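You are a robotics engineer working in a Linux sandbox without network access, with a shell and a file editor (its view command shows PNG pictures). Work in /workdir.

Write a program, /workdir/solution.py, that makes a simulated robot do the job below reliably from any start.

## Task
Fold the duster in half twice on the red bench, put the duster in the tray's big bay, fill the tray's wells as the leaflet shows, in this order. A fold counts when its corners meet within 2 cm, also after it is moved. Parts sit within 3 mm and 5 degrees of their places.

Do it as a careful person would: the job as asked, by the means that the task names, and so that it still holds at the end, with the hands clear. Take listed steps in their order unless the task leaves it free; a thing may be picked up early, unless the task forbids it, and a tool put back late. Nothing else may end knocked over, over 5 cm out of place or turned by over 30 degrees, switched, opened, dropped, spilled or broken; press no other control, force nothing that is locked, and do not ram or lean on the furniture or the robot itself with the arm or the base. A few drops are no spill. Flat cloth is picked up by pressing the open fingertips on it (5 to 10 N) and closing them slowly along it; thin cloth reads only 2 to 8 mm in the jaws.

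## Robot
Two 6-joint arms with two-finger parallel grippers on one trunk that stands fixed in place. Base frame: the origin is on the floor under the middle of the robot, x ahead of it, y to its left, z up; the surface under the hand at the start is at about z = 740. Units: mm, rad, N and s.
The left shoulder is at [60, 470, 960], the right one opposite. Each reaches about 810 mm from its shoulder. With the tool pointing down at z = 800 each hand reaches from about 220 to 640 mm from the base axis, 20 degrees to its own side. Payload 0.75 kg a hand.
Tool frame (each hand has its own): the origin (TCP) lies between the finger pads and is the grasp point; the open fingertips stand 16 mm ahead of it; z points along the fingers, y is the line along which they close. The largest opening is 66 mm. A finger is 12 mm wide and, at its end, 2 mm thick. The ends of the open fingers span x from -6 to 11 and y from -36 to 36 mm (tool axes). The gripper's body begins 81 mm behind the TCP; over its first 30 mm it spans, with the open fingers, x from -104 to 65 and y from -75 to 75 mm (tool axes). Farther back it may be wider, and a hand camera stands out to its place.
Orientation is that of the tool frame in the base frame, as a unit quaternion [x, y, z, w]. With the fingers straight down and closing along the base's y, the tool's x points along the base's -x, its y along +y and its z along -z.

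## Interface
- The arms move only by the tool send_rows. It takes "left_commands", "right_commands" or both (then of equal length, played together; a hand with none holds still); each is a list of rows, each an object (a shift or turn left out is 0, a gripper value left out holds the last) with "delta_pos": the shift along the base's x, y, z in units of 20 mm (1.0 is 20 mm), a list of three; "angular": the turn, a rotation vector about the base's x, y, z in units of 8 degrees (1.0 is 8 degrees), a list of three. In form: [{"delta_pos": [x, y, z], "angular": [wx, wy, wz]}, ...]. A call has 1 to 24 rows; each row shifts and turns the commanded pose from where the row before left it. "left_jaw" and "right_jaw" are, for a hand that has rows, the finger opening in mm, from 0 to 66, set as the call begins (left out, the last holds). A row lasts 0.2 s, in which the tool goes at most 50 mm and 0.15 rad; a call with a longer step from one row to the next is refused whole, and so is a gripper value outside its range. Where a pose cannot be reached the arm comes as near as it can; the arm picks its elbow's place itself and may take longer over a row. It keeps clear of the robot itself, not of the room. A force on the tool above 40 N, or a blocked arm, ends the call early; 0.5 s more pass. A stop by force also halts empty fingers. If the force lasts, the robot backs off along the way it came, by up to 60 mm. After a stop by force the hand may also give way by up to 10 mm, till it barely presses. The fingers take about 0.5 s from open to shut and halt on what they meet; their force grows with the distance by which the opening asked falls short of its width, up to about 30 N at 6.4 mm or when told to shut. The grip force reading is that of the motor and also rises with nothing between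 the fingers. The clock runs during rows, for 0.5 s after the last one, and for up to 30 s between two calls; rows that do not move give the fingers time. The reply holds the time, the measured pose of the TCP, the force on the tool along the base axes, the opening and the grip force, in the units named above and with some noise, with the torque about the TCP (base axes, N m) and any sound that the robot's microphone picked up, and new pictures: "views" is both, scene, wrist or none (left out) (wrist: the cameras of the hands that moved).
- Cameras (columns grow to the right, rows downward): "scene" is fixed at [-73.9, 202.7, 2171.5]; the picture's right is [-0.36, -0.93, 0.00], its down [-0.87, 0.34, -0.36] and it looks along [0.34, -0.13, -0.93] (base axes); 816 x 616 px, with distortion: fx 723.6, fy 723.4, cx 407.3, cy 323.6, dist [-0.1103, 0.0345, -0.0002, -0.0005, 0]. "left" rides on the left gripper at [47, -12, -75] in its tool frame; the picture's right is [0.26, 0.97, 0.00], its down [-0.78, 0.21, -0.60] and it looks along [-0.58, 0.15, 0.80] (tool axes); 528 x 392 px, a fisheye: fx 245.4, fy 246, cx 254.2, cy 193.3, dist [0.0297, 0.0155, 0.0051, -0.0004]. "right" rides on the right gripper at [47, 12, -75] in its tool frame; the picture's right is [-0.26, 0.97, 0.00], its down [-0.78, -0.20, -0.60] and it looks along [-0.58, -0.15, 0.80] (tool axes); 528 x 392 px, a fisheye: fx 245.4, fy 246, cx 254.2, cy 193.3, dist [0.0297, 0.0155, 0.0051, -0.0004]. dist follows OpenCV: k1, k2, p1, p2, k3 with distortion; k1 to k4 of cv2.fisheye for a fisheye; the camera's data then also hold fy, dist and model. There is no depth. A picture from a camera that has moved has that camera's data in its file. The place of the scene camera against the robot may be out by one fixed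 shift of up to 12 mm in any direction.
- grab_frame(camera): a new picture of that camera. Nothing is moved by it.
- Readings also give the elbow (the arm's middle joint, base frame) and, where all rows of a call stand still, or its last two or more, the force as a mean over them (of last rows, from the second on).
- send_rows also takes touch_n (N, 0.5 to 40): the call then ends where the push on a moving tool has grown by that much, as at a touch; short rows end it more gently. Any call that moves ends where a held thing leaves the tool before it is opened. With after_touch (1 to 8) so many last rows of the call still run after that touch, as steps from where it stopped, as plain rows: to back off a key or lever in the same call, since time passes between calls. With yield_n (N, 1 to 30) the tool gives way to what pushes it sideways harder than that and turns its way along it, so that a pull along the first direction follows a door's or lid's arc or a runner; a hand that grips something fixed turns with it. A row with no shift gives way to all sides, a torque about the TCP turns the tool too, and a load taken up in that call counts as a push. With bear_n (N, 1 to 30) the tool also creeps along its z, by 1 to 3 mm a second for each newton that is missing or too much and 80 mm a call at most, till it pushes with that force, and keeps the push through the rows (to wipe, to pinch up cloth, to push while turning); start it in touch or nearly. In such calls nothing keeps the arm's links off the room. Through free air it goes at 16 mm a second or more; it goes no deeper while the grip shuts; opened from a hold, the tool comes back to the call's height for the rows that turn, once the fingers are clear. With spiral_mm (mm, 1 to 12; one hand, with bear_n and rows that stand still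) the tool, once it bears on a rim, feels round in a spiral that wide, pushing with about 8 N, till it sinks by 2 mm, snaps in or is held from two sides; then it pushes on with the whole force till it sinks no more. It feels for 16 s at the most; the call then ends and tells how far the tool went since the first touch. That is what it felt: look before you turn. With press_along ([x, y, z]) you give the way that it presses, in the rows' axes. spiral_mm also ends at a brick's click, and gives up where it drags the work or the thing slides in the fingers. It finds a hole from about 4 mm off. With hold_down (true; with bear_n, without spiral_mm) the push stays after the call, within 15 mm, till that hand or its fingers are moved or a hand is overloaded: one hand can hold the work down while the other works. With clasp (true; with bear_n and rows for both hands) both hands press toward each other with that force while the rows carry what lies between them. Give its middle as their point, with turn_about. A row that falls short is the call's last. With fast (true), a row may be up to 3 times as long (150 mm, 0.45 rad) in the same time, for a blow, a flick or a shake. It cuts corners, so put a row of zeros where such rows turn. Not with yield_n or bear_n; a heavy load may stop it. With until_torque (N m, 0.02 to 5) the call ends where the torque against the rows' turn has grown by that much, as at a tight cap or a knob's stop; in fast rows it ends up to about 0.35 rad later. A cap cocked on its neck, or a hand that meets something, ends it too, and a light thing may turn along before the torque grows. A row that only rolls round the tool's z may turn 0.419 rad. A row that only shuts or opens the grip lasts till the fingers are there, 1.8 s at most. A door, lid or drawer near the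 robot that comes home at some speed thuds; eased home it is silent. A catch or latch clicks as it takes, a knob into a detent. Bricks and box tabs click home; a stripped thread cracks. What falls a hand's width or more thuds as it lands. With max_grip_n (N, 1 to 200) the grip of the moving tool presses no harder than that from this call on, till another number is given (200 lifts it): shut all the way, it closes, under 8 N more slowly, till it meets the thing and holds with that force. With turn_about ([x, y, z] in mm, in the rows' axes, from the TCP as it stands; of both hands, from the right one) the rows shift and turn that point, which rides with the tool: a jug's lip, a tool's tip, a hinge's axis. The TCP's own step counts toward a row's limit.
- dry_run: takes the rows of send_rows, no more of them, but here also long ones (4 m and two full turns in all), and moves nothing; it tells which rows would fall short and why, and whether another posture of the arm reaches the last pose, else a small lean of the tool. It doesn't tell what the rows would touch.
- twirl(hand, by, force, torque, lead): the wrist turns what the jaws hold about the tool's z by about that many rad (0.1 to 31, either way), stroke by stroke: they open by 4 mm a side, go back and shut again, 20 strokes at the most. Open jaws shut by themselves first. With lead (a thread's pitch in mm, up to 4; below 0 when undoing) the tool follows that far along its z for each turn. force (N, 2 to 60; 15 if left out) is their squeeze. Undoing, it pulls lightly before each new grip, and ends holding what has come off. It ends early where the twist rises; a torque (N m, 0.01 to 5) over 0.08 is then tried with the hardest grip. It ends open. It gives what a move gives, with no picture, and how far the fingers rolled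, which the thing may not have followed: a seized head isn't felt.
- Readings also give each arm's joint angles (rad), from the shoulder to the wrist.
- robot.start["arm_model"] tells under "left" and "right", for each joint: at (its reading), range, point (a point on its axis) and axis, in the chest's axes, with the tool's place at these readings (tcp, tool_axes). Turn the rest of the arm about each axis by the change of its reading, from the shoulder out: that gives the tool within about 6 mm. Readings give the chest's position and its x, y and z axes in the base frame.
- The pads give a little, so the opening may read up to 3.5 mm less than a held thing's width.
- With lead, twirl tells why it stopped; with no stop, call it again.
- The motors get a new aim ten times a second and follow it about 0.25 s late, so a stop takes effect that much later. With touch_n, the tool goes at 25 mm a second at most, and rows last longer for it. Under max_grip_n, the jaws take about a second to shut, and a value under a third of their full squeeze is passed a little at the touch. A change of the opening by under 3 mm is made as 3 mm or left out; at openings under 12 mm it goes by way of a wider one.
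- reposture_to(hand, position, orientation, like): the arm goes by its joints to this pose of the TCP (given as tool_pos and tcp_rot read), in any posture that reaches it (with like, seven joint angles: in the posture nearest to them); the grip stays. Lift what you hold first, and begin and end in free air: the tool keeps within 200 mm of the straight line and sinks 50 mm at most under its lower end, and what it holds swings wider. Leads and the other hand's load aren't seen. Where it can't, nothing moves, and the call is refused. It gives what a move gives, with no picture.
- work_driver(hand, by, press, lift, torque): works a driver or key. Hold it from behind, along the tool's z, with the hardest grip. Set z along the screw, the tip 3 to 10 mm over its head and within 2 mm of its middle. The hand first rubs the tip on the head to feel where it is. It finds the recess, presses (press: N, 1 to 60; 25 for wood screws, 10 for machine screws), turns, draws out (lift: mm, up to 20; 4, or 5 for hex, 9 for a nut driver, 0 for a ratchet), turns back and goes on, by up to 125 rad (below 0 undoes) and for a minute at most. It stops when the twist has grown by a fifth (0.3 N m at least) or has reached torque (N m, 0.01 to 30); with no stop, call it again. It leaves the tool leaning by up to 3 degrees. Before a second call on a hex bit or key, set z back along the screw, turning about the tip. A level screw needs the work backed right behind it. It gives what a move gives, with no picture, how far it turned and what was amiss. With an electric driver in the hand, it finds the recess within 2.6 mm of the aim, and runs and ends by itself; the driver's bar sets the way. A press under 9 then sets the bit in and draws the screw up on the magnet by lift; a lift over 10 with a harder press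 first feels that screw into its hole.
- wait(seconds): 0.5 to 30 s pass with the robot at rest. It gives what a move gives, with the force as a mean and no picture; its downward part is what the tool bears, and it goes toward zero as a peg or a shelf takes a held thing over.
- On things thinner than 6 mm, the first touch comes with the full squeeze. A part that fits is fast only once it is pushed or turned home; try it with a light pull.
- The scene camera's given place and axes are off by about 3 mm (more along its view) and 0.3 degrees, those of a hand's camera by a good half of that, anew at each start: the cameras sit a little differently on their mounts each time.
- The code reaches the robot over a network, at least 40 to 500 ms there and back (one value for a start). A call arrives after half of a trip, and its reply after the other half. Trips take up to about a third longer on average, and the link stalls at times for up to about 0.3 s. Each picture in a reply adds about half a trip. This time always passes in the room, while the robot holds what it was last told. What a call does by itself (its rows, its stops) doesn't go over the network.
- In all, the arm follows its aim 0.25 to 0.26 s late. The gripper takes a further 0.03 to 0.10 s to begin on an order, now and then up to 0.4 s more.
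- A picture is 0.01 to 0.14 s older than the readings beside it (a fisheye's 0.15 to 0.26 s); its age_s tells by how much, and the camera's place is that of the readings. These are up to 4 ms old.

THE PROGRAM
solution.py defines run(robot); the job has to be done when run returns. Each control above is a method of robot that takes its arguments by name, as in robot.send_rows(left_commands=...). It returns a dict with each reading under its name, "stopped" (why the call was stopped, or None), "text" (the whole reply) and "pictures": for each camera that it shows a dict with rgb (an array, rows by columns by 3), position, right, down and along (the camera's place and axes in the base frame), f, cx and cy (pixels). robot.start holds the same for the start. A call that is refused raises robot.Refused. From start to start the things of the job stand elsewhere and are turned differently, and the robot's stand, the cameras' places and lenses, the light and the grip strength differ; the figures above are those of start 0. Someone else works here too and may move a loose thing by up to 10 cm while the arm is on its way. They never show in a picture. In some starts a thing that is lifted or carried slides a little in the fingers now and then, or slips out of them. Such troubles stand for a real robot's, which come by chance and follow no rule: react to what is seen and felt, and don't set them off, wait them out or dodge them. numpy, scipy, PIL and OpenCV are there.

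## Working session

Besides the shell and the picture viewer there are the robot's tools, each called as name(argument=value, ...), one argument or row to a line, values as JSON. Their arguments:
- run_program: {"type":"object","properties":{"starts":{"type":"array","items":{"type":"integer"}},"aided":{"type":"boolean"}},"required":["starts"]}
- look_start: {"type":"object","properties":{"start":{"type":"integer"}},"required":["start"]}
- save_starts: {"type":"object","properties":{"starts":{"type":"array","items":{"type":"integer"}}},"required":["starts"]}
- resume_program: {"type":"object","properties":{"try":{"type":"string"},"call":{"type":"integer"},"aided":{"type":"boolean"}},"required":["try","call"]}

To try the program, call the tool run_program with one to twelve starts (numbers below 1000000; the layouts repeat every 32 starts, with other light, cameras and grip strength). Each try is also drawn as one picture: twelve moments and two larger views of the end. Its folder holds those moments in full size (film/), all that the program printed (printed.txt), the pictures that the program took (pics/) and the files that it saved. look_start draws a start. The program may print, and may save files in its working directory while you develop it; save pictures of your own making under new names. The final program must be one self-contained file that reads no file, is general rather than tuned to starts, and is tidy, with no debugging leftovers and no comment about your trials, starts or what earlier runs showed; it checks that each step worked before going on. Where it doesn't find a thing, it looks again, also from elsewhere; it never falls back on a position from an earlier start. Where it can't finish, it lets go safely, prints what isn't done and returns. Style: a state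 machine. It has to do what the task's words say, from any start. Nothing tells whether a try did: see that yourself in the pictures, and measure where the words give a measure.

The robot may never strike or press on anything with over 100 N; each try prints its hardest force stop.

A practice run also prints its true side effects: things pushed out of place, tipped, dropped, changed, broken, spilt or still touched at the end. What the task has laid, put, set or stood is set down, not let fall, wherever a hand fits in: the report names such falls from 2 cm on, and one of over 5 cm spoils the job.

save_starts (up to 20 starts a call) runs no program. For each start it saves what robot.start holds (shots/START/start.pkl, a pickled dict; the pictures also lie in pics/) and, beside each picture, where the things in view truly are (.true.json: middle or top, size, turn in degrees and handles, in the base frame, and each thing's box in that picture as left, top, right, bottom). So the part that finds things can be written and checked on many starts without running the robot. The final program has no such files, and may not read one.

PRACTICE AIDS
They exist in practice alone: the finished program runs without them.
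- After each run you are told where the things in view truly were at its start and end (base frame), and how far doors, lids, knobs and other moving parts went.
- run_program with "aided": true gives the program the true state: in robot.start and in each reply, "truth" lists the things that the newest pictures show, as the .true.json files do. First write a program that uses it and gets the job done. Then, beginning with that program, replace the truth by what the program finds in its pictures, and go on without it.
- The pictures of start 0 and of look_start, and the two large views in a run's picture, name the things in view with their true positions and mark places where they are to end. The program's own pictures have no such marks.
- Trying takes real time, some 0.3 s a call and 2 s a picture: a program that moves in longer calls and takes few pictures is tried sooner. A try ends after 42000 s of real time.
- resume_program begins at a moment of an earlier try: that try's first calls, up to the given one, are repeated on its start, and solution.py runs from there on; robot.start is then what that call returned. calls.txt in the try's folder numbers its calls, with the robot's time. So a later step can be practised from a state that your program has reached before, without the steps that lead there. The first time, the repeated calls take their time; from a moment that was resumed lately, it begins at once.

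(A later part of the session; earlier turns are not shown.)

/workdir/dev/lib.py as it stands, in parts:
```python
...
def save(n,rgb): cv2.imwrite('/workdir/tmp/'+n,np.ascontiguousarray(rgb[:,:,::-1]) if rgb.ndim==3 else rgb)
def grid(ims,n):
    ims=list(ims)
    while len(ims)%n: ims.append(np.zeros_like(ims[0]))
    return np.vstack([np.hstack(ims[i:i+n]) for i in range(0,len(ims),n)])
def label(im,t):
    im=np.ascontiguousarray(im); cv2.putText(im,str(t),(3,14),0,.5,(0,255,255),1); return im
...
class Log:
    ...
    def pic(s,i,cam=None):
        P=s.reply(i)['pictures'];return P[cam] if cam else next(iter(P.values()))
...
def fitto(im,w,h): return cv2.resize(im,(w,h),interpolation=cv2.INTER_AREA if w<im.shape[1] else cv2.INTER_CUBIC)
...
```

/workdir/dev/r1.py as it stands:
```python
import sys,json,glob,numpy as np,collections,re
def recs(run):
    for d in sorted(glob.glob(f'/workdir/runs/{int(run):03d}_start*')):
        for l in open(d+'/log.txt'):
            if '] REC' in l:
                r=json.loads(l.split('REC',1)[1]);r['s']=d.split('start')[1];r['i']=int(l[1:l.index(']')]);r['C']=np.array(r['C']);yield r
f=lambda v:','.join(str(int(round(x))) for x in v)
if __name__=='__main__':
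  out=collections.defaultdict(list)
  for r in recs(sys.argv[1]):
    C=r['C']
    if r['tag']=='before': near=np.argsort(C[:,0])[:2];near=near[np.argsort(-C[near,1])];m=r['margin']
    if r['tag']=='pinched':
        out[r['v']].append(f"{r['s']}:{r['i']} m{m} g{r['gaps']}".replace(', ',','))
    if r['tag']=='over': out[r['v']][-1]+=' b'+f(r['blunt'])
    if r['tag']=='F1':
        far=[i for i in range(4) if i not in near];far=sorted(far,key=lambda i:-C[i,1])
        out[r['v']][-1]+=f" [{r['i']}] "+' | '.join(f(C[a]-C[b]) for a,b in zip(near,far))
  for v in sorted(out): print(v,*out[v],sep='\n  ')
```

```bash
cd /workdir/dev; cat src/43_pinch.py src/40_cloth.py
```

```text
# ---------------------------------------------------------------- holding the duster

CORNER_GAP = 44.0       # openings that gather a corner, an edge and the twice folded duster
EDGE_GAP = 34.0
PACKET_GAP = 50.0
HEM_GAP, HEM_BITE = 30.0, 29.0          # the opening at a hem, and how much of it is over the cloth
SCOOP_GAP, SCOOP_BITE = 42.0, 32.0      # the same for two plies
CORNER_DEPTH = 0.45     # how far inside a corner the fingertips meet, as a share of the opening
EMPTY_GAP = 0.6         # shut jaws read less with nothing between them
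LOOSE_GAP = 5.5         # two plies that read more let the inner one slide out
PRESS_N = 8.5           # as read, with the joints' friction
HANDS_APART = 18.0


def tip_of(arm):
    return arm.p + arm.axes[:, 2] * TIP


def press(rig, poses):
    """Press fingertips on the bench in these poses (arm -> pose), keeping the jaws level."""
    def aim(arm, force):
        q = arm.as_read(*poses[arm])[2]
        p, axes = arm.offset(*poses[arm], q, -arm.give(q, HAND_LENGTH + TIP) * force)
        return p, turn(along(yaw_of(axes)) * rolls[arm]) @ axes

    forces, rolls = dict.fromkeys(poses, 7.0), dict.fromkeys(poses, 0.0)
    for _ in range(5):
        rig.move({arm: [aim(arm, force)] for arm, force in forces.items()}, speed=50, free=False, rest=2)
        dbg("   press", [(a.name[0], round(a.force[2]), round(a.axes[2, 1] / DEG, 1), round(tip_of(a)[2], 1)) for a in forces])
        askew = {arm: arm.axes[2, 1] - poses[arm][1][2, 1] for arm in forces}
        forces = {arm: force + 3 * (arm.force[2] < PRESS_N) for arm, force in forces.items()
                  if arm.force[2] < PRESS_N or abs(askew[arm]) > 0.45 * DEG}
        for arm in forces:
            rolls[arm] -= 0.8 * askew[arm]
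        if not forces:
            return


def pinch_poses(arm, site, point, ridge, gap, price=lambda yaw, pitch: 0.0):
    """(cost, pose) of the poses whose open fingertips both touch the bench at a point, the best
    first: upright, and shutting across the heading ridge."""
    found, point = [], at_height(point, BENCH_Z + 1)
    point[2] += site.floor(point) - BENCH_Z
    for yaw, pitch in itertools.product(ridge + np.arange(0, 360, 12) * DEG,
                                        np.arange(-28, 50, 7) * DEG):
        cost = 2 * wrap(yaw - ridge, np.pi) ** 2 + 0.5 * abs(pitch) + price(yaw, pitch)
        pose = pitched(point, yaw, pitch, TIP)
        if cost < 6 and room(pose, gap, site.blocks()) > 5 and arm.reaches(*pose):
            found.append((cost + 8 * max(0, 0.12 - arm.slack(*pose)), pose))
    return sorted(found, key=lambda choice: choice[0])


def check_holding(arms):
    for arm in arms:
        if arm.gap < EMPTY_GAP:
            raise Trouble(f"the {arm.name} hand does not hold the duster")


def hover(rig, site, poses):
    """Bring open hands over their poses; gives the duster's outline as each of them sees it."""
    above = {arm: aloft(arm, shifted(pose, UP * 12 - pose[1][:, 2] * 38), 0) for arm, pose in poses.items()}
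    if len(poses) == 2 and norm(poses[rig.left][0] - poses[rig.right][0]) < 200:
        travel(rig, {rig.right: above[rig.right]})
    travel(rig, above, jaws=dict.fromkeys(poses, OPEN))
    outlines = {arm: Outline([rig.look(arm)], site, site.floor(p) + CLOTH_Z - BENCH_Z)
                for arm, (p, _) in poses.items()}
    for arm, (p, axes) in poses.items():
        if not outlines[arm].covers(p + axes[:, 2] * TIP + BALL * 14).any():
            raise Trouble("the duster is not where it was")
    return outlines


def pinch(rig, poses, gap, rise=20.0):
    """Press the fingertips on the cloth, shut them along it and raise it a little."""
    rig.move({arm: [shifted(pose, UP * 18)] for arm, pose in poses.items()},
             jaws=dict.fromkeys(poses, gap))
    press(rig, poses)
    dbg("   pressed", [(a.name[0], round(yaw_of(a.axes) / DEG), round(norm(tilt_of(a.axes)) / DEG), a.p - p[0], a.force.round(), rig.look(a) and "") for a, p in poses.items()])
    rig.grip(dict.fromkeys(poses, 0), rows=6, max_grip_n=40)
    rig.move({arm: [shifted(pose, UP * rise)] for arm, pose in poses.items()}, speed=60)
    dbg("   pinched", [arm.gap for arm in poses], [tip_of(arm) for arm in poses])


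def corner_poses(arm, site, corner, gap, backward=1.5):
    """The pinch_poses at a corner, with a price on those whose camera faces off the duster."""
    return pinch_poses(arm, site, corner.point + corner.inward * gap * CORNER_DEPTH,
                       heading(corner.inward), gap,
                       lambda yaw, pitch: backward * (along(yaw) @ corner.inward < 0.2))


def pinch_corner(rig, site, arm, corner, gap, backward=1.5):
    """Pinch a corner, keeping off the other hand. Gives the hand's heading less that of the
    corner's diagonal."""
    other = rig.other(arm)
    pose = next((pose for _, pose in corner_poses(arm, site, corner, gap, backward)
                 if all(apart({arm: shifted(pose, UP * rise), other: other.aim}, OPEN) > HANDS_APART
                        for rise in (0, 50, 100))), None)
    if pose is None:
        raise Trouble(f"the {arm.name} hand can't get at the duster's corner")
    seen = hover(rig, site, {arm: pose})[arm].corner_near(corner.point, corner.inward, 30) or corner
    dbg("   close look", arm.name, seen.point - corner.point, round(seen.angle / DEG))
    pinch(rig, {arm: shifted(pose, at_height(seen.point - corner.point, 0))}, gap)
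    check_holding([arm])
    return wrap(yaw_of(pose[1]) - heading(seen.inward))


@dataclass
class Edge:
    """A place on the duster's outline."""
    point: np.ndarray
    inward: np.ndarray

    def poses(self, arm, site, inset, gap, price):
        return pinch_poses(arm, site, self.point + self.inward * inset, heading(self.inward), gap, price)


def facing(direction, weight, best_pitch=0.0):
    """A price on the poses whose camera faces otherwise."""
    return lambda yaw, pitch: weight * abs(wrap(yaw - heading(direction))) + abs(pitch - best_pitch)


def best_pair(choices, gap=OPEN):
    """The cost and the poses of the best two choices (arm -> pinch_poses) that leave each other room."""
    pairs = itertools.product(*(own[:30] for own in choices.values()))
    for pair in sorted(pairs, key=lambda pair: sum(cost ** 2 for cost, _ in pair)):
        poses = {arm: pose for arm, (_, pose) in zip(choices, pair)}
        if apart(poses, gap) > 10:
            return sum(cost for cost, _ in pair), poses
    return np.inf, None


def plan_edges(site, edges, inset, weight):
    """The best_pair for pinching two edges (arm -> Edge) that face each other."""
    return best_pair({arm: edge.poses(arm, site, inset, EDGE_GAP, facing(edge.inward, weight))
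                      for arm, edge in edges.items()})


def find_edges(rig, site, edges, poses):
    """The poses, shifted as far as a close look shows their edges to be off."""
    if not poses:
        raise Trouble("the hands can't get at the duster's edges")
    found = {}
    for arm, outline in hover(rig, site, poses).items():
        seen = outline.crossing(edges[arm].point, edges[arm].inward, 25)
        if seen is None:
            raise Trouble("the duster's edge is not where it should be")
        dbg("   edge", arm.name, seen - edges[arm].point)
        found[arm] = shifted(poses[arm], seen - edges[arm].point)
    return found


def release(rig, arms):
    rig.grip(dict.fromkeys(arms, 22), rows=4)
    rig.move({arm: [aloft(arm, shifted(arm.aim, UP * 25 - arm.aim[1][:, 2] * 35), 0)] for arm in arms},
             speed=80, rest=2)


def scoop(rig, poses, inward):
    """Take all plies at an edge: one finger pins them while the other pushes them up against it."""
    poses = {arm: (p + UP, turn(leaning(heading(inward), 2.5 * DEG)) @ axes) for arm, (p, axes) in poses.items()}
    rig.move({arm: [shifted(pose, UP * 18)] for arm, pose in poses.items()}, jaws=dict.fromkeys(poses, SCOOP_GAP))
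    press(rig, poses)
    dbg("   scoop", [(a.name[0], round(yaw_of(a.axes) / DEG), round(norm(tilt_of(a.axes)) / DEG), a.p - p[0], a.force.round(), rig.look(a) and "") for a, p in poses.items()])
    for gap, lead in zip(np.linspace(SCOOP_GAP, 0, 4)[1:], (4, 0, 0)):
        rig.move({arm: [shifted(arm.aim, inward * (SCOOP_GAP / 6 + lead))] for arm in poses},
                 jaws=dict.fromkeys(poses, gap), free=False, max_grip_n=40)
    rig.grip(dict.fromkeys(poses, 0), rows=4)
    for _ in range(3):
        loose = [arm for arm in poses if arm.gap > LOOSE_GAP]
        dbg("   squeeze", [arm.gap for arm in poses])
        if not loose:
            break
        rig.grip(dict.fromkeys(loose, 14))
        rig.grip(dict.fromkeys(loose, 0), rows=4, max_grip_n=200)
    rig.move({arm: [shifted(pose, inward * SCOOP_GAP / 2 + UP * 20)] for arm, pose in poses.items()}, speed=60)
    dbg("   scooped", [arm.gap for arm in poses], [tip_of(arm) for arm in poses])


class Hold:
    """Both hands holding the duster along a line.

    The span is that line's length, and the yaws are the hands' headings when it runs along y.
    """

    def __init__(self, rig, site, span=None, yaws=None):
        self.rig, self.site = rig, site
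        self.span = span or norm(self.line()) + 3
        self.yaws = yaws or {arm: yaw_of(arm.axes) - self.swing() for arm in rig.arms}
        self.last = {arm: arm.aim for arm in rig.arms}

    def line(self):
        return tip_of(self.rig.left) - tip_of(self.rig.right)

    def middle(self):
        return tip_of(self.rig.right) + self.line() / 2

    def swing(self):
        return wrap(heading(self.line()) - np.pi / 2)

    def at(self, x, y, height, swing=0.0, slack=0.0):
        """The next poses, with the line's middle this high over the bench."""
        half = along(swing + np.pi / 2) * (self.span - slack) / 2
        self.last = pair_poses({arm: np.array([x, y, BENCH_Z + height]) + half * arm.side for arm in self.yaws},
                               {arm: yaw + swing for arm, yaw in self.yaws.items()},
                               self.last, self.site.blocks() if height < 80 else self.site.fixtures())
        return self.last

    def go(self, *steps, speed=100.0, rest=1):
        done = self.rig.move({arm: [step[arm] for step in steps] for arm in self.rig.arms},
                             speed, rest=rest)
        dbg("   go", [(a.gap, tip_of(a).round(), round(yaw_of(a.axes)/DEG), round(norm(tilt_of(a.axes))/DEG)) for a in self.rig.arms])
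        check_holding(self.rig.arms)
        if not done:
            raise Trouble(f"the duster could not be moved: {self.rig.halt}")

    def lift(self, length, x, y):
        """Raise the line till this length hangs from it, turning it to run along y."""
        start, swing = self.middle() - UP * BENCH_Z, self.swing()
        end = np.array([x, y, length + 30])
        slack = max(self.span - norm(self.line()), 0)
        stages = [(0.35, 0.35, 0), (0.8, 0.75, 0)] + [
            (1, 1, turned) for turned in np.linspace(0, 1, 2 + int(abs(swing) / 0.35))[1:]]
        self.go(*(self.at(*(start + (end - start) * [share, share, rise]), swing * (1 - turned),
                          slack * (1 - turned)) for share, rise, turned in stages), speed=120)

    def draw_on(self, length, y, *route):
        """Let this length hang in front of the bench, then draw it on over the edge, which
        smooths it, by a route of (x, height)."""
        before = self.site.front - 24
        self.go(self.at(before, y, length + 30), rest=3)
        self.go(*(self.at(x, y, height) for x, height in ((before, 75 + length / 2), *route)), speed=80)


def put_down_duster(rig, site):
    """Lay the duster on the bench, however the hands have it."""
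    holding = [arm for arm in rig.arms if EMPTY_GAP <= arm.gap < 12]
    for arm in rig.arms:
        if arm not in holding and norm(arm.p - arm.rest[0]) > 30:
            rig.grip({arm: arm.gap + 14})
            rig.move({arm: [aloft(arm, shifted(arm.aim, -arm.aim[1][:, 2] * 20))]}, speed=90)
            travel(rig, {arm: arm.rest}, jaws={arm: OPEN})
    if not holding:
        return
    if max(tip_of(arm)[2] for arm in holding) > BENCH_Z + 60:
        x, spread = max(site.front, 270), 110 * (len(holding) - 1)
        rig.move({arm: [arm.eased(np.array([x + ahead, site.lane / 2 + arm.side * spread, BENCH_Z + height]),
                                  -arm.side * np.pi / 4, tip=TIP)
                        for ahead, height in ((70, 380), (100, 200), (250, 25))] for arm in holding},
                 speed=110)
    rig.grip(dict.fromkeys(holding, 30), rows=4)
    travel(rig, {arm: arm.rest for arm in holding})
# ---------------------------------------------------------------- seeing the duster

DUSTER = 314.0
CLOTH_Z = BENCH_Z + 2
CLOTH_GRID = Grid((170, 860), (-560, 400), 1.5)


def largest_patch(mask):
    count, labels, stats, _ = cv2.connectedComponentsWithStats(mask.astype(np.uint8))
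    return labels == 1 + np.argmax(stats[1:, cv2.CC_STAT_AREA]) if count > 1 else mask > 0


def cloth_pixels(view, site):
    """Where a picture shows the duster, and where the bare bench.

    Its sheen is as pale as the tray's wood, so pale pixels count only off the tray.
    """
    rgb = cv2.GaussianBlur(balanced(view), (0, 0), 0.8)
    red, yellow = hues(rgb)
    tint = (red > 0.02) & (red < 0.32) & (rgb[..., 0] > 32)
    sure = cv2.morphologyEx(np.uint8(tint & (yellow > 0.58)), cv2.MORPH_OPEN, disc(1))
    pale = np.uint8(tint & (yellow > 0.26) & (rgb[..., 0] > 90))
    blot_out(pale, view, to_world(site.tray, box_corners(
        *((-side / 2 - 4, side / 2 + 4) for side in TRAY_SIZE), (BENCH_Z, TRAY_RIM_Z + 3))))
    cloth = (cv2.dilate(sure, disc(1)) > 0) & (yellow > 0.45) | (cv2.erode(pale, disc(1)) > 0)
    return np.uint8(cloth), np.uint8(is_bench(rgb) & ~cloth)


@dataclass
class Corner:
    point: np.ndarray
    angle: float
    sides: np.ndarray       # the two directions in which the outline leaves it
    index: int

    @property
    def inward(self):
        return unit(self.sides.sum(0))


class Outline:
    """The duster's outline on the bench, carved out of several views."""

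    def __init__(self, views, site, z=CLOTH_Z):
        points = CLOTH_GRID.points(z)
        seen, cloth, bench = np.zeros((3,) + points.shape[:2])
        for view in views:
            layers = np.dstack([view.clear, *cloth_pixels(view, site)]) * view.clear[..., None]
            layers = view.sample(layers.astype(np.float32), points) > 0.5
            seen, cloth, bench = seen + layers[..., 0], cloth + layers[..., 1], bench + layers[..., 2]
        self.bare = (bench > 0).astype(np.uint8)
        mask = ((2 * cloth >= np.maximum(seen, 1)) & (bench == 0)
                & (outside_by(to_local(site.tray, points), *WELL_BAY) > 0)).astype(np.uint8)
        self.mask = ndimage.binary_fill_holes(
            largest_patch(cv2.morphologyEx(mask, cv2.MORPH_CLOSE, disc(2)))).astype(np.uint8)
        self.area = self.mask.sum() * CLOTH_GRID.step ** 2
        if self.area < 1000:
            raise Trouble("the duster is not in view")
        cells = cv2.findContours(self.mask, cv2.RETR_EXTERNAL, cv2.CHAIN_APPROX_NONE)[0][0][:, 0]
        loop = ndimage.gaussian_filter1d(CLOTH_GRID.place(cells), 1.0, axis=0, mode="wrap")
        run = np.r_[0, np.cumsum(norm(np.diff(loop, axis=0)))]
        marks = np.arange(run[-1])
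        self.points = np.c_[np.interp(marks, run, loop[:, 0]), np.interp(marks, run, loop[:, 1]),
                            np.full(len(marks), z)]
        self.middle = points[self.mask > 0].mean(0)

    def covers(self, points):
        return sample(self.mask, CLOTH_GRID.cell(np.atleast_2d(points)), cv2.INTER_NEAREST) > 0

    def stretch(self, start, end):
        return self.points[np.arange(start, end) % len(self.points)]

    def corners(self, widest=135 * DEG):
        """The convex corners, with their sides fitted as straight lines."""
        ahead, behind = (unit(np.roll(self.points, k, 0) - self.points) for k in (-18, 18))
        angles = np.arccos(np.clip((ahead * behind).sum(1), -1, 1))
        angles[~self.covers(self.points + unit(ahead + behind) * 6)] = np.pi
        found = []
        for i in np.flatnonzero((angles == ndimage.minimum_filter1d(angles, 31, mode="wrap"))
                                & (angles < widest)):
            runs = self.stretch(i + 5, i + 32), self.stretch(i - 31, i - 4)[::-1]
            sides = unit([run[14:].mean(0) - run[:13].mean(0) for run in runs])
            angle = np.arccos(np.clip(sides[0] @ sides[1], -1, 1))
            found.append(Corner(self.points[i] - unit(sides.sum(0)) * 2.5, angle, sides, i))
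        return found

    def is_free(self, corner):
        """Whether the bare bench shows round a corner, so that no shadow of the robot cuts it."""
        around = corner.point + 10 * np.array([-corner.inward, *-corner.sides])
        return self.shows_bench(around).sum() >= 2

    def corner_near(self, point, inward, within):
        """The free corner that faces this way and lies nearest to a point, or None."""
        corners = [corner for corner in self.corners() if self.is_free(corner)
                   and corner.inward @ inward > 0.6 and norm((corner.point - point)[:2]) < within]
        return min(corners, key=lambda corner: norm(corner.point - point), default=None)

    def crossing(self, point, inward, within):
        """Where a line through a point enters the outline from the bare bench, or None."""
        line = point + np.arange(-within, within, 0.5)[:, None] * inward
        inside = sample(self.mask.astype(np.float32), CLOTH_GRID.cell(line)) > 0.5
        entries = line[1:][inside[1:] & ~inside[:-1]]
        return next((entry for entry in entries if self.shows_bench(entry - inward * 6)[0]), None)

    def shows_bench(self, points):
        return sample(self.bare, CLOTH_GRID.cell(np.atleast_2d(points)), cv2.INTER_NEAREST) > 0

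    def box(self):
        """The short and the long side of the smallest rectangle round it."""
        return sorted(cv2.minAreaRect(np.float32(self.points[:, :2]))[1])

    def meeting(self, point, ways):
        """Where the two sides that leave a point these ways would meet if their corner were
        not turned over."""
        normals, levels = [], []
        for way in ways:
            marks = point + np.arange(25, 80, 3)[:, None] * unit(way)
            run = self.points[norm(self.points - marks[:, None]).argmin(1), :2]
            dx, dy, x, y = cv2.fitLine(np.float32(run), cv2.DIST_HUBER, 0, 0.01, 0.01)[:, 0]
            normals.append((dy, -dx))
            levels.append(dy * x - dx * y)
        return at_height(np.linalg.lstsq(normals, levels, rcond=None)[0], point[2])

    def frame(self):
        """The meetings of its four sides: near left, near right, far right and far left."""
        box = np.c_[cv2.boxPoints(cv2.minAreaRect(np.float32(self.points[:, :2]))), [self.middle[2]] * 4]
        box = box[np.argsort([heading(corner - box.mean(0)) for corner in box])]
        box = np.roll(box, -np.argmin(unit(np.roll(box, -1, 0) - box)[:, 1]), 0)
        return np.array([self.meeting(box[i], box[[i - 1, i - 3]] - box[i]) for i in range(4)])


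def is_spread(outline):
    """Whether it lies open, with a side toward the robot."""
    frame = outline.frame()
    sides = np.roll(frame, -1, 0) - frame
    return (outline.area > 0.62 * DUSTER ** 2 and abs(norm(sides[0]) - DUSTER + 5) < 15
            and abs(unit(sides[0])[0]) < 0.4 and abs(unit(sides[[1, 3]]) @ unit(sides[0])).max() < 0.25)


def is_folded(outline, times):
    """Whether its outline is that of a duster folded in half so many times."""
    excess = outline.box() - DUSTER / np.array([2, times])
    return outline.area > 0.88 * DUSTER ** 2 / 2 ** times and -12 < excess.min() and excess.max() < 28


def see_duster(rig, site, target=None, z=CLOTH_Z):
    """Look at the duster with both hands, then from above with the arms out of the way."""
    target = np.array([site.front + 190, site.lane, z]) if target is None else target
    travel(rig, {arm: arm.gazing((min(target[0], 430), site.lane + arm.side * 210, 1080), target,
                                 below=14 * DEG) for arm in rig.arms},
           jaws=dict.fromkeys(rig.arms, OPEN))
    views = [rig.look(arm) for arm in rig.arms]
    travel(rig, {arm: arm.rest for arm in rig.arms})
    outline = Outline(views + [rig.overview()], site, z)
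    dbg("see", outline.area / DUSTER ** 2, np.array(outline.box()), [(*k.point[:2].astype(int).tolist(), round(k.angle / DEG)) for k in outline.corners()])
    dbg("   frame", outline.frame()[:, :2].round().tolist())
    keep("outline", outline)
    return outline


class CloseLook:
    """A corner of the laid out duster, whose sides leave it about these ways, as the hand over it
    sees it: its tip, and how much of a square corner is missing there."""

    def __init__(self, view, site, guess, ways):
        points, inward = Outline([view], site).points, unit(ways.sum(0))
        points = points[norm(points - guess) < 65]
        if len(points) < 20:
            raise Trouble("the duster's corner is not where it should be")
        depth = points @ inward - (points @ inward).min()
        self.ways = ways
        self.point = points[depth < 2].mean(0) - inward * 2
        self.blunt = np.ptp(points[depth < 7] @ np.cross(inward, UP)) / 2 - 7
        dbg("   near corner", self.point, self.point - guess, self.blunt)


def see_near_corners(rig, site, outline):
    frame = outline.frame()
    guesses = {rig.left: (frame[0], unit(frame[[3, 1]] - frame[0])),
               rig.right: (frame[1], unit(frame[[2, 0]] - frame[1]))}
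    poses = {arm: arm.eased(point + ways.sum(0) * 18 + UP * 75, heading(ways.sum(0)), tip=TIP)
             for arm, (point, ways) in guesses.items()}
    if not all(poses.values()) or min(room(pose, OPEN, site.blocks()) for pose in poses.values()) < 5:
        raise Trouble("the hands can't get over the duster's corners")
    travel(rig, poses, jaws=dict.fromkeys(poses, OPEN))
    return {arm: CloseLook(rig.look(arm), site, *guess) for arm, guess in guesses.items()}


def are_sharp(corners, within=9.0):
    return max(corner.blunt for corner in corners.values()) < within


def edge_axes(corners):
    """The middle of the edge between two corners (left, right), and the directions along it to the
    left and across it."""
    left, right = (corner.point for corner in corners.values())
    return (left + right) / 2, unit(left - right), np.cross(unit(left - right), UP)
```

```bash
cd /workdir/dev; cat r2.py; cat devtail.py; python3 r2.py 054; ls /workdir/runs | tail -3; ls /workdir/runs/*054* | head -20
```

```text
from r1 import *
line='';stage=0
for r in recs(sys.argv[1]):
    C=r['C'];t=r['tag']
    if t=='before':
        print(line);near=np.argsort(C[:,0])[:2];near=near[np.argsort(-C[near,1])];stage=1;line=f"{r['s']}:{r['i']}"
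        far=sorted([i for i in range(4) if i not in near],key=lambda i:-C[i,1]);o=[far[0],near[0],near[1],far[1]]
    if t=='over': line+=' b'+f(r['blunt'])+(' ('+f(C[o[1]]-C[o[0]])+') g'+f(np.array(r['gaps'])*10) if stage==2 else '')
    if t=='laid': line+=(' '+f(C[o[1]]-C[o[0]])+'|'+f(C[o[2]]-C[o[3]]) if stage==1 else f" h{r['h']}")
    if t=='strip': stage=2;line+=f"  >>{r['i']}"
    if t in('down2','F2','near','W0','W1','N0','N1','N2') or t[0]=='X':
        D=np.linalg.norm(C[:,None]-C,axis=-1);line+=f"\n   {t} {r['i']} "+'|'.join(f(C[k]-C[o[0]]) for k in o[1:])+f' ={round(D.max())}'
print(line)


# ---- development only
import pickle as _pk, traceback as _tb, time as _time, base64 as _b64, zlib as _zl
_LOG=[];_TXT=open('log.txt','w');_STATE=[]
def dbg(*a):
    with np.printoptions(precision=1,suppress=True,linewidth=200):
        _TXT.write('[%d] '%(len(_LOG)-1)+' '.join(('%.2f'%x if isinstance(x,(float,np.floating)) else str(x)) for x in a)+'\n');_TXT.flush()
_print=print
def print(*a): dbg('PRINT',*a)
def _pack(r):
    r=dict(r);r.pop('text',None)
    r['pictures']={k:{**p,'rgb':cv2.imencode('.png',np.ascontiguousarray(p['rgb']))[1]} for k,p in r.get('pictures',{}).items()}
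    return r
class _Rec:
    n=0;tt=0
    def __init__(s,robot):
        _Rec.me=s;s._r=robot;s.start=robot.start
        for c in ('left','right','scene'):
            if c not in s.start['pictures']: s.start['pictures'][c]=robot.grab_frame(camera=c)['pictures'][c];_Rec.n+=1
        s.Refused=robot.Refused;_LOG.append(('start',{},_pack(robot.start)));s.truth={};s._t(robot.start)
    def _t(s,r):
        t=r.get('truth') or []
        for x in (t['things'] if isinstance(t,dict) else t): s.truth[x['name']]=x
    def __getattr__(s,n):
        def f(**k):
            r=getattr(s._r,n)(**k);_LOG.append((n,k,_pack(r)));s._t(r);s.last=r;s.tt=r.get('t',s.tt);_Rec.n+=1
            for l in r['text'].split('\n'):
                if l and not l.startswith(('t:','left_','right_','chest','picture','truth','taken')) and 'joints allow' not in l and 'stops so far' not in l: dbg('   >>',l[:250])
            return r
        return f
def _wrap(main):
    def run(robot):
        try: main(_Rec(robot))
        except Exception: dbg(_tb.format_exc());_print(_tb.format_exc()[-100:])
        pics=[p for l in _LOG for p in l[2]['pictures'].values()]
        for k in range(0,len(pics),40):
            _pk.dump([p['rgb'] for p in pics[k:k+40]],open('pics%d.pkl'%(k//40),'wb'))
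        for k,p in enumerate(pics): p['rgb']=k
        _pk.dump((_LOG,_STATE),open('log.pkl','wb'))
    return run
def keep(*a):
    if a[0]=='rec': return rec(a[1],**a[2])
    if a[0] in('outline','truth'):
        d=_Rec.me.truth.get('duster');C=None
        if d:
            C=np.array(d['own_corners']);D=norm(C[:,None]-C)[np.triu_indices(4,1)]
            dbg('   TRUTH',a[1] if a[0]=='truth' else '',C.astype(int).tolist(),d.get('lies_open'),D[D<70].round(),{k:v for k,v in d.items() if k not in('name','centre','corners','top_z','own_corners','lies_open','box')} or '')
        if a[0]=='outline': a=('outline',a[1].points,[(k.point,k.angle) for k in a[1].corners()],C)
    if a[0]=='off' and a[1] in _Rec.me.truth:
        T=_Rec.me.truth;t=T['wooden kit tray'];dbg('   TOFF',np.array(T[a[1]]['centre'])-t['centre']-rot_z((t['yaw']+90)*DEG)@[*WELLS[a[1]][:2],-8+SHAPES[a[1]].height/2],a[2],t['yaw'],T[a[1]]['tilt'])
    if a[0]=='state': dbg('STATE',*a[1:],'call',_Rec.n,'t',round(getattr(_Rec.me,'tt',0)))
    if a[0]=='part' and a[1] in _Rec.me.truth: t=_Rec.me.truth[a[1]];dbg('   TRUTH',t['centre'],t.get('yaw'),t.get('tilt'))
    _STATE.append((len(_LOG)-1,_Rec.n)+a)
def restore(rig,c):
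    rig.scene_error=np.array(c[2])
    for a,e in zip(rig.arms,c[3:]): a.error=np.array(e);a.resync()
    return Site(np.array(c[0]),np.array(c[1]))
import json as _js
def TC(): return np.array(_Rec.me.truth['duster']['own_corners']) if 'duster' in _Rec.me.truth else np.zeros((4,3))
def rec(tag,**k): dbg('REC',_js.dumps(dict(tag=tag,C=TC().round(1).tolist(),**{a:(np.round(b,1).tolist() if isinstance(b,np.ndarray) else b) for a,b in k.items()})))

69:139 b-1,1 5,-5,8|-4,2,1  >>169 b0 (5,-6,8) g40,23
   down2 190 5,-5,7|5,-41,14|9,-40,7 =44 h11.0
   F2 194 6,-2,5|-1,-11,15|4,-20,18 =27
   W0 206 6,-2,5|1,-8,16|4,-17,18 =25
   W1 213 5,-1,4|-2,3,8|1,-6,11 =13
   X 223 5,-1,4|-2,3,8|1,-6,11 =13
   near 245 5,-1,5|16,-2,10|17,-16,12 =26
70:205 b3,-1 10,3,1|0,5,9  >>235 b6 (10,3,3) g46,23
   down2 255 10,4,5|6,-38,14|7,-41,12 =46 h11.0
   F2 259 6,4,0|0,-17,17|1,-21,19 =32
   W0 270 6,4,0|2,-12,17|3,-14,19 =26
   W1 276 4,5,0|0,-3,8|-1,-6,11 =16
   X 284 4,5,0|0,-3,8|-1,-6,11 =16
   near 305 4,3,1|7,-2,11|4,-8,13 =16
71:190 b-2,0 7,-6,2|9,-6,0  >>220 b-1 (6,-7,2) g20,20
   down2 241 4,-4,2|8,-40,22|8,-41,15 =46 h11.0
   F2 245 2,-5,1|-4,0,16|6,-13,18 =23
   W0 256 3,-4,1|1,6,14|11,-12,18 =24
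   W1 262 2,-5,1|1,21,7|2,-2,17 =27
   X 270 2,-5,1|1,21,7|2,-2,17 =27
   near 291 2,-7,1|0,14,10|2,-7,17 =23
75:197 b-1,-1 5,-4,1|-6,4,1  >>228 b2 (7,-4,0) g28,22
   down2 249 5,-1,0|-1,-39,11|6,-37,5 =41 h11.0
   F2 253 5,-1,0|-2,-6,15|4,-18,16 =24
   W0 264 5,0,0|-2,-3,14|3,-12,16 =20
   W1 270 6,0,0|-2,4,5|3,0,12 =12
   X 278 6,0,0|-2,4,5|3,0,12 =12
   near 300 5,1,1|12,1,7|15,-10,11 =21
77:199 b-1,0 6,3,0|-7,4,2  >>230 b5 (7,1,0) g94,22
   down2 256 6,1,0|2,-34,30|168,-122,17 =208 h11.0
   F2 260 6,1,0|-5,14,6|171,-109,3 =215
   W0 271 6,1,-1|-3,20,2|168,-108,3 =214
   W1 277 5,3,-1|-1,27,-1|166,-110,2 =216
   X 285 5,3,-1|-1,27,-1|166,-110,2 =216
   near 307 3,-2,0|1,19,1|158,-127,11 =215
78:319 b7,1 -12,4,-3|6,12,14  >>349 b3 (-14,1,-2) g21,21
   down2 372 -15,0,-1|7,-24,33|8,-27,26 =47 h11.0
   F2 376 -13,0,-1|1,11,0|3,-1,5 =18
   W0 388 -12,0,0|2,11,0|1,2,6 =18
   W1 394 -10,-1,1|1,8,2|-4,-9,4 =18
   X 402 -10,-1,1|1,8,2|-4,-9,4 =18
   near 424 -5,0,1|7,5,2|0,-11,7 =18
80:149 b2,0 4,-7,3|-6,5,6  >>179 b-1 (5,-7,1) g22,20
   down2 200 6,-6,0|1,-33,31|10,-42,5 =45 h11.0
   F2 204 4,-5,1|-2,-3,3|8,-30,18 =36
   W0 215 4,-5,1|-2,-4,4|7,-28,20 =35
   W1 222 4,-5,1|-3,-3,4|3,-20,19 =28
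   X 230 4,-5,1|-3,-3,4|3,-20,19 =28
   near 249 5,-2,0|-4,-5,3|-1,-26,18 =32
81:265 b0,3 -6,-8,7|-6,8,2  >>295 b2 (-6,-6,5) g22,26
   down2 321 -11,-2,5|26,-35,14|26,-35,9 =50 h11.0
   F2 325 -11,-1,4|22,11,21|19,-13,23 =39
   W0 336 -11,-1,4|21,12,19|17,-9,20 =38
   W1 342 -11,6,1|19,24,13|6,-3,10 =37
   X 350 -11,6,1|19,24,13|6,-3,10 =37
   near 373 -9,4,3|28,4,16|4,-13,10 =39
   near 383 -9,4,3|28,4,16|4,-13,10 =39
   near 393 -9,4,3|28,4,16|4,-13,10 =39
   near 403 -9,4,3|28,4,16|4,-13,10 =39
   near 413 -9,4,3|28,4,16|4,-13,10 =39
   near 423 -9,4,3|28,4,16|4,-13,10 =39
82:154 b-1,0 4,-3,7|-5,5,0  >>184 b7 (6,-4,8) g51,22
   down2 210 5,-1,4|3,-37,16|7,-34,9 =40 h11.0
   F2 214 4,-1,3|-1,1,19|4,-10,20 =23
   W0 226 4,-1,3|3,4,17|8,-7,22 =24
   W1 233 4,-1,1|-1,5,7|1,3,13 =13
   X 241 4,-1,1|-1,5,7|1,3,13 =13
   near 263 5,-2,2|15,1,10|15,-4,15 =22
83:263 b0,2 6,1,9|-2,10,8  >>293 b2 (7,2,8) g22,47
   down2 316 9,4,8|2,-30,36|8,-52,15 =56 h11.0
   F2 320 9,4,4|-5,-11,6|-1,-27,24 =38
   W0 331 8,5,2|-5,-10,5|-3,-16,19 =29
   W1 337 9,6,1|-7,-14,2|-7,-14,7 =26
   X 345 9,6,1|-7,-14,2|-7,-14,7 =26
   near 366 10,2,4|-9,-23,4|-10,-25,9 =34
84:138 b1,0 6,1,7|-2,7,3  >>168 b8 (7,2,7) g28,21
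   down2 188 5,3,8|1,-47,31|5,-44,18 =56 h11.0
   F2 192 6,2,1|-6,-11,20|0,-21,23 =32
   W0 203 7,2,1|-6,-10,19|-1,-20,23 =32
   W1 209 5,2,1|-9,-7,3|-6,-12,12 =21
   X 217 5,2,1|-9,-7,3|-6,-12,12 =21
   near 238 8,0,4|-7,-10,6|-8,-22,11 =28
87:156 b0,-1 -6,-2,-1|5,8,8  >>187 b2 (-6,-3,-1) g20,33
   down2 212 -6,-2,0|9,-26,35|13,-28,26 =45 h11.0
   F2 216 -7,-2,0|0,11,4|0,-4,13 =17
   W0 228 -7,-2,0|-2,13,3|-4,-1,9 =16
   W1 234 -6,-1,0|-1,15,1|-8,1,5 =17
   X 244 -6,-1,0|-1,15,1|-8,1,5 =17
   near 263 -6,1,1|7,23,1|1,10,4 =26
054_start83
054_start84
054_start87
/workdir/runs/054_start69:
calls.txt
film
film.png
log.pkl
log.txt
pics
pics0.pkl
pics1.pkl
pics2.pkl
pics3.pkl
pics4.pkl
pics5.pkl
pics6.pkl
printed.txt
solution.py

/workdir/runs/054_start70:
calls.txt
film
```

```bash
cd /workdir/dev; cat v8.py; echo ------; cat v9.py; echo -----; cat r1.py; echo ----; cat q3.py | head -40; grep -h TRUTH /workdir/runs/054_start70/log.txt | tail -12 | cut -c1-200
```

```text
# v8.py run start:idx ... zoomed crop round the fingertips (upright)
import sys
from lib import *
ims=[]
for a in sys.argv[2:]:
    st,ii=a.split(':');l=Log(sys.argv[1],st)
    for i in map(int,ii.split(',')):
        im=l.pic(i)['rgb'];ims.append(label(fitto(im[60:270,130:390],520,420),f'{st}:{i}'))
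save('a.png',grid(ims,3))
------
import sys,json
from lib import *
ims=[[],[],[]]
for st in sys.argv[2:]:
    l=Log(sys.argv[1],st);i0=[s[0] for s in l.S if s[2]=='state' and s[3]=='stow'][0];i1=[s[0] for s in l.S if s[2]=='state' and s[3]=='check_bay'][0]
    for k,(i,c) in enumerate(((l.idx('scene',0,i0)[-1],'scene'),(l.idx('right',i0,i1)[-1],'right'),(l.idx('scene',i1)[0],'scene'))):
        m=[t for t in l.L[i][2]['truth'] if t['name']=='duster'][0]['centre']
        ims[k].append(label(fitto(Cam(l.pic(i,c)).top(m[0]-120,m[0]+120,m[1]-120,m[1]+120,750,.8) if c=='scene' else l.pic(i,c)['rgb'][::-1,::-1][20:,80:-80],260,260),f'{st}:{i}'))
save('a.png',np.uint8(np.clip(grid(sum(ims,[]),len(ims[0]))*1.3,0,255)))
-----
import sys,json,glob,numpy as np,collections,re
def recs(run):
    for d in sorted(glob.glob(f'/workdir/runs/{int(run):03d}_start*')):
        for l in open(d+'/log.txt'):
            if '] REC' in l:
                r=json.loads(l.split('REC',1)[1]);r['s']=d.split('start')[1];r['i']=int(l[1:l.index(']')]);r['C']=np.array(r['C']);yield r
f=lambda v:','.join(str(int(round(x))) for x in v)
if __name__=='__main__':
  out=collections.defaultdict(list)
  for r in recs(sys.argv[1]):
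    C=r['C']
    if r['tag']=='before': near=np.argsort(C[:,0])[:2];near=near[np.argsort(-C[near,1])];m=r['margin']
    if r['tag']=='pinched':
        out[r['v']].append(f"{r['s']}:{r['i']} m{m} g{r['gaps']}".replace(', ',','))
    if r['tag']=='over': out[r['v']][-1]+=' b'+f(r['blunt'])
    if r['tag']=='F1':
        far=[i for i in range(4) if i not in near];far=sorted(far,key=lambda i:-C[i,1])
        out[r['v']][-1]+=f" [{r['i']}] "+' | '.join(f(C[a]-C[b]) for a,b in zip(near,far))
  for v in sorted(out): print(v,*out[v],sep='\n  ')
----
import sol,types,sys
from sol import *
from lib import load
def setup(s):
    d,T=load(s);g=Rig(types.SimpleNamespace(start=d))
    b=T['red bench'];t=T['wooden kit tray'];b=b.get('centre',b.get('top'))
    bay=T.get("tray's big bay",{'top':np.array(t['centre'])+[63,0.3,0]});bay=np.array(bay.get('centre',bay.get('top')))
    return g,Site(np.array([*b[:2],0.]),np.array([*t['centre'][:2],heading(bay-t['centre'])])),d,T
if __name__=='__main__':
  for s in range(32):
    g,site,d,T=setup(s);v=View(d['pictures']['scene']);x,y=site.strip
    ys=np.arange(0,500,5);p=v.project(np.c_[np.full(100,x),ys,np.full(100,742)]);ok=(p[:,0]>2)&(p[:,1]<613)
    print(s,int(site.front),site.tray[:2].astype(int),round(site.tray[2]/DEG,1),int(site.lane),int(y),'vis',ys[ok].max(),end=' | ')
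[432]    TRUTH [389.0, -336.0, 793.0] 24.00 0
[479]    TRUTH [323.0, -471.0, 773.0] -90.00 0
[519]    TRUTH [323.0, -411.0, 776.0] 90.00 0
[565]    TRUTH [323.0, -368.0, 776.0] 90.00 0
[616]    TRUTH [323.0, -325.0, 776.0] 180.00 0
[621]    TRUTH [388.0, -404.0, 766.0] 33.00 0
[621]    TRUTH [387.0, -473.0, 793.0] -138.00 0
[621]    TRUTH [389.0, -336.0, 793.0] 24.00 0
[621]    TRUTH [323.0, -471.0, 773.0] -90.00 0
[621]    TRUTH [323.0, -411.0, 776.0] 90.00 0
[621]    TRUTH [323.0, -368.0, 776.0] 90.00 0
[621]    TRUTH [323.0, -325.0, 776.0] 180.00 0
```

```bash
cd /workdir/dev; grep -n "def \|^class " src/10_geom.py src/20_arm.py src/25_mask.py src/30_world.py | cut -d: -f3-; sed -n '/^class Rig/,$p' src/20_arm.py
```

```text
def rot_z(a):
def rot_y(a):
def turn(vector):
def turn_of(matrix):
def norm(v):
def unit(v):
def wrap(angle, period=2 * np.pi):
def heading(v):
def along(angle):
def at_height(p, z):
def attitude(yaw, tilt=(0.0, 0.0, 0.0)):
def leaning(direction, angle):
def tilt_of(axes):
def yaw_of(axes):
def to_world(place, points):
def to_local(place, points):
def segment_distance(points, a, b):
class View:
    def __init__(self, picture):
    def placed(self, position, axes):
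    def nudged(self, change):
    def project(self, points):
    def rays(self, pixels):
    def hit(self, pixels, z):
    def sample(self, image, points, mode=cv2.INTER_LINEAR):
    def sees(self, points):
def sample(image, pixels, mode=cv2.INTER_LINEAR):
class Arm:
    def __init__(self, name, start):
    def read(self, reply):
    def resync(self):
    def chain(self, q):
    def solve(self, p, axes):
    def slack(self, p, axes):
    def stretch(self, p, axes):
    def reaches(self, p, axes):
    def offset(self, p, axes, q, change):
    def give(self, q, lever):
    def sag(self, q):
    def true_pose(self, p, axes, q, error=None):
    def as_read(self, p, axes):
    def locate(self, view, error=None):
    def view(self, picture):
    def bearing(self, p):
    def eased(self, p, yaw, tilt=(0.0, 0.0, 0.0), most=60 * DEG, tip=0.0):
    def gazing(self, p, target, below=22 * DEG):
    def rest(self):
    def spell(self, p, axes):
    def way(self, start, end, count):
    def row_to(self, p, axes):
class Rig:
    def __init__(self, robot):
    def other(self, arm):
    def take(self, reply):
    def send(self, rows, jaws=None, **options):
    def move(self, routes, speed=180.0, jaws=None, free=True, rest=1, **options):
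    def settle(self, poses, within=1.5, tries=3):
    def grip(self, jaws, rows=3, **options):
    def look(self, arm):
    def scene_view(self, picture):
    def overview(self):
def box_corners(*spans):
def blot_out(mask, view, corners):
def finger_free(view, gap):
def arm_free(view, postures):
def disc(radius):
def hues(rgb):
def is_bench(rgb):
def is_wood(rgb):
def balanced(view):
def line_edge(a, b, normal, count, trim):
def rectangle_edges(x, y, length, width, z, count, trim, outward=1):
def circle_edges(x, y, diameter, z, count):
def well_edges(count):
def snap(view, image, edges, reach, least):
def improve(blocks, x, mean, spread, scale, steps=1):
class Grid:
    def __init__(self, xs, ys, step):
    def points(self, z):
    def cell(self, points):
    def place(self, cells):
def match_shape(grid, evidence, shape, radius, yaws):
def outside_by(points, x, y, *size):
def colour_evidence(views, points, test):
def find_bench(views):
    def shape(p):
def find_tray(views):
    def shape(p):
def edge_images(view):
def landmark_residuals(view, images, bench, tray, reach):
    def behind(edges, place):
    def match(edges, place, image, least):
    def residuals(view, bench, tray):
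def calibrate(rig, scene, hand_views, bench, tray):
class Rig:
    """Moves the arms between true poses and takes pictures."""

    def __init__(self, robot):
        self.robot = robot
        self.left, self.right = (Arm(name, robot.start) for name in HANDS)
        self.arms = self.left, self.right
        self.scene_error = np.zeros(6)
        self.halt = None

    def other(self, arm):
        return self.left if arm is self.right else self.right

    def take(self, reply):
        for arm in self.arms:
            arm.read(reply)
        short = [key for key in reply if "out of reach" in key]
        self.halt = reply["stopped"] or (short[0] if short else None)

    def send(self, rows, jaws=None, **options):
        """Play rows (arm -> array) in as many calls as it takes; False if they were cut short."""
        for arm, gap in (jaws or {}).items():
            options[arm.name + "_jaw"] = float(np.clip(gap, 0, OPEN))
        count = len(next(iter(rows.values())))
        for part in np.array_split(np.arange(count), -(-count // 24)):
            for arm, table in rows.items():
                options[arm.name + "_commands"] = [
                    {"delta_pos": (row[:3] / 20).tolist(), "angular": (row[3:] / (8 * DEG)).tolist()}
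                    for row in np.asarray(table, float)[part]]
            self.take(self.robot.send_rows(**options))
            if self.halt:
                for arm in rows:
                    arm.resync()
                return False
        return True

    def move(self, routes, speed=180.0, jaws=None, free=True, rest=1, **options):
        """Lead arms through their waypoints (arm -> list of true poses), keeping in step.

        After a free move the arm is taken to be where it was aimed, so that the next move
        makes up for what it missed. Without free, a miss stays on as a push.
        """
        rows = {arm: [] for arm in routes}
        for leg in zip(*routes.values()):
            spans = [arm.spell(*pose) - arm.spell(*arm.aim) for arm, pose in zip(routes, leg)]
            count = int(np.ceil(max(max(norm(s[:3]) / (0.2 * speed), norm(s[3:]) / 0.125, 0.5)
                                    for s in spans)))
            for poses in zip(*[arm.way(arm.aim, pose, count) for arm, pose in zip(routes, leg)]):
                row = {arm: arm.row_to(*pose) for arm, pose in zip(routes, poses)}
                pieces = 1 + int(max(max(norm(r[:3]) / 49, norm(r[3:]) / 0.148) for r in row.values()))
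                for arm in routes:
                    rows[arm] += [row[arm] / pieces] * pieces
        done = self.send({arm: table + [np.zeros(6)] * rest for arm, table in rows.items()},
                         jaws, **options)
        if free:
            for arm in routes:
                arm.resync()
        return done

    def settle(self, poses, within=1.5, tries=3):
        """Correct arms in free air (arm -> true pose) till they are there."""
        for _ in range(tries):
            off = {arm: [pose] for arm, pose in poses.items()
                   if norm(arm.p - pose[0]) > within
                   or norm(turn_of(pose[1] @ arm.axes.T)) > within * 0.7 * DEG}
            if not off:
                return
            self.move(off)

    def grip(self, jaws, rows=3, **options):
        return self.send({arm: np.zeros((rows, 6)) for arm in jaws}, jaws, **options)

    def look(self, arm):
        return arm.view(self.robot.grab_frame(camera=arm.name)["pictures"][arm.name])

    def scene_view(self, picture):
        view = View(picture).nudged(self.scene_error)
        view.clear = arm_free(view, {arm: arm.joints for arm in self.arms})
        return view

    def overview(self):
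        return self.scene_view(self.robot.grab_frame(camera="scene")["pictures"]["scene"])
```

```bash
cd /workdir/dev; cat lib.py | head -70; cat > v10.py <<'E'
# v10.py run starts : peeks with truth
import sys
from lib import *
ims=[]
for st in sys.argv[2:]:
    l=Log(sys.argv[1],st)
    for s in l.S:
        if s[2]=='peek':
            ims.append(label(fitto(l.pic(s[0])['rgb'][0:300,70:470],400,300),f'{st}:{s[0]}'))
save('a.png',grid(ims,4))
E
python3 v10.py 054 69 70 71 75 78 80 81 83
```

```text
import pickle,json,numpy as np,cv2
def load(s):
    d=pickle.load(open(f'/workdir/shots/{s}/start.pkl','rb'))
    T={}
    for c in ['left','right','scene']:
        for t in json.load(open(f'/workdir/shots/{s}/pics/000_{c}.true.json'))['things']: T[t['name']]=t
    return d,T
def loadpic(path):
    p=json.load(open(path[:-4]+'.json')); p['rgb']=cv2.imread(path)[:,:,::-1].copy(); return p
class Cam:
    def __init__(s,p):
        s.p=np.array(p['position'],float); R=np.array([p['right'],p['down'],p['along']],float).T
        u,_,v=np.linalg.svd(R); s.R=u@v
        s.f=np.array([p['f'],p.get('fy',p['f'])]); s.c=np.array([p['cx'],p['cy']]); s.d=np.array(p['dist'],float); s.fish=p['model']=='fisheye'; s.rgb=p['rgb']
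        s.K=np.array([[s.f[0],0,s.c[0]],[0,s.f[1],s.c[1]],[0,0,1]])
    def proj(s,P):
        P=np.asarray(P,float); q=(P-s.p)@s.R
        if s.fish:
            r=np.hypot(q[...,0],q[...,1])+1e-9; t=np.arctan2(r,q[...,2]); t2=t*t
            td=t*(1+t2*(s.d[0]+t2*(s.d[1]+t2*(s.d[2]+t2*s.d[3]))))
            return q[...,:2]*(td/r)[...,None]*s.f+s.c
        x=q[...,0]/q[...,2]; y=q[...,1]/q[...,2]; r2=x*x+y*y; k1,k2,p1,p2,k3=s.d
        g=1+r2*(k1+r2*(k2+r2*k3))
        return np.stack([x*g+2*p1*x*y+p2*(r2+2*x*x),y*g+p1*(r2+2*y*y)+2*p2*x*y],-1)*s.f+s.c
    def rays(s,uv):
        uv=np.asarray(uv,float); sh=uv.shape[:-1]; a=uv.reshape(-1,1,2)
        n=(cv2.fisheye.undistortPoints(a,s.K,s.d) if s.fish else cv2.undistortPoints(a,s.K,s.d)).reshape(-1,2)
        r=np.c_[n,np.ones(len(n))]; r/=np.linalg.norm(r,axis=1)[:,None]
        return (r@s.R.T).reshape(sh+(3,))
    def hit(s,uv,z):
        r=s.rays(uv); return s.p+r*((z-s.p[2])/r[...,2])[...,None]
    def plane(s,o,u,v,w,h,interp=cv2.INTER_CUBIC):
        P=np.asarray(o,float)+np.arange(w)[None,:,None]*np.asarray(u,float)+np.arange(h)[:,None,None]*np.asarray(v,float)
        m=s.proj(P).astype(np.float32)
        return cv2.remap(s.rgb,m[...,0],m[...,1],interp)
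    def top(s,x0,x1,y0,y1,z,res=1.):
        return s.plane([x1,y1,z],[0,-res,0],[-res,0,0],int((y1-y0)/res),int((x1-x0)/res))
def save(n,rgb): cv2.imwrite('/workdir/tmp/'+n,np.ascontiguousarray(rgb[:,:,::-1]) if rgb.ndim==3 else rgb)
def grid(ims,n):
    ims=list(ims)
    while len(ims)%n: ims.append(np.zeros_like(ims[0]))
    return np.vstack([np.hstack(ims[i:i+n]) for i in range(0,len(ims),n)])
def label(im,t):
    im=np.ascontiguousarray(im); cv2.putText(im,str(t),(3,14),0,.5,(0,255,255),1); return im
import glob
np.set_printoptions(suppress=True,linewidth=180,precision=2)
def rundir(n,s=None):
    return sorted(glob.glob(f'/workdir/runs/{int(n):03d}_start{s if s is not None else "*"}')+glob.glob(f'/workdir/runs/{int(n):03d}_start{s}_*'))[0]
class Log:
    def __init__(s,n,st=None):
        s.dir=rundir(n,st);s.ch={};s.L,s.S=pickle.load(open(s.dir+'/log.pkl','rb'))
    def reply(s,i):
        r=dict(s.L[i][2]);r['pictures']={k:{**p,'rgb':cv2.imdecode(s.raw(p['rgb']),1)} for k,p in r['pictures'].items()};return r
    def raw(s,k):
        if not isinstance(k,int): return k
        if k//40 not in s.ch: s.ch[k//40]=pickle.load(open(s.dir+'/pics%d.pkl'%(k//40),'rb'))
        return s.ch[k//40][k%40]
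    def pic(s,i,cam=None):
        P=s.reply(i)['pictures'];return P[cam] if cam else next(iter(P.values()))
    def idx(s,cam,a=0,b=10**9): return [i for i,l in enumerate(s.L) if cam in l[2]['pictures'] and a<=i<=b]
def fitto(im,w,h): return cv2.resize(im,(w,h),interpolation=cv2.INTER_AREA if w<im.shape[1] else cv2.INTER_CUBIC)
class Off:
    "offline rig with the calibration of a run"
    def __init__(s,n,st,cal=None):
        import sol,types
        s.l=l=Log(n,st);c=[x for x in (Log(cal,st) if cal else l).S if x[2]=='calib'][-1][3:]
        s.rig=g=sol.Rig(types.SimpleNamespace(start=l.reply(0)))
        g.scene_error=np.array(c[2])
        for a,e in zip(g.arms,c[3:]): a.error=np.array(e)
        s.site=sol.Site(np.array(c[0]),np.array(c[1]))
```

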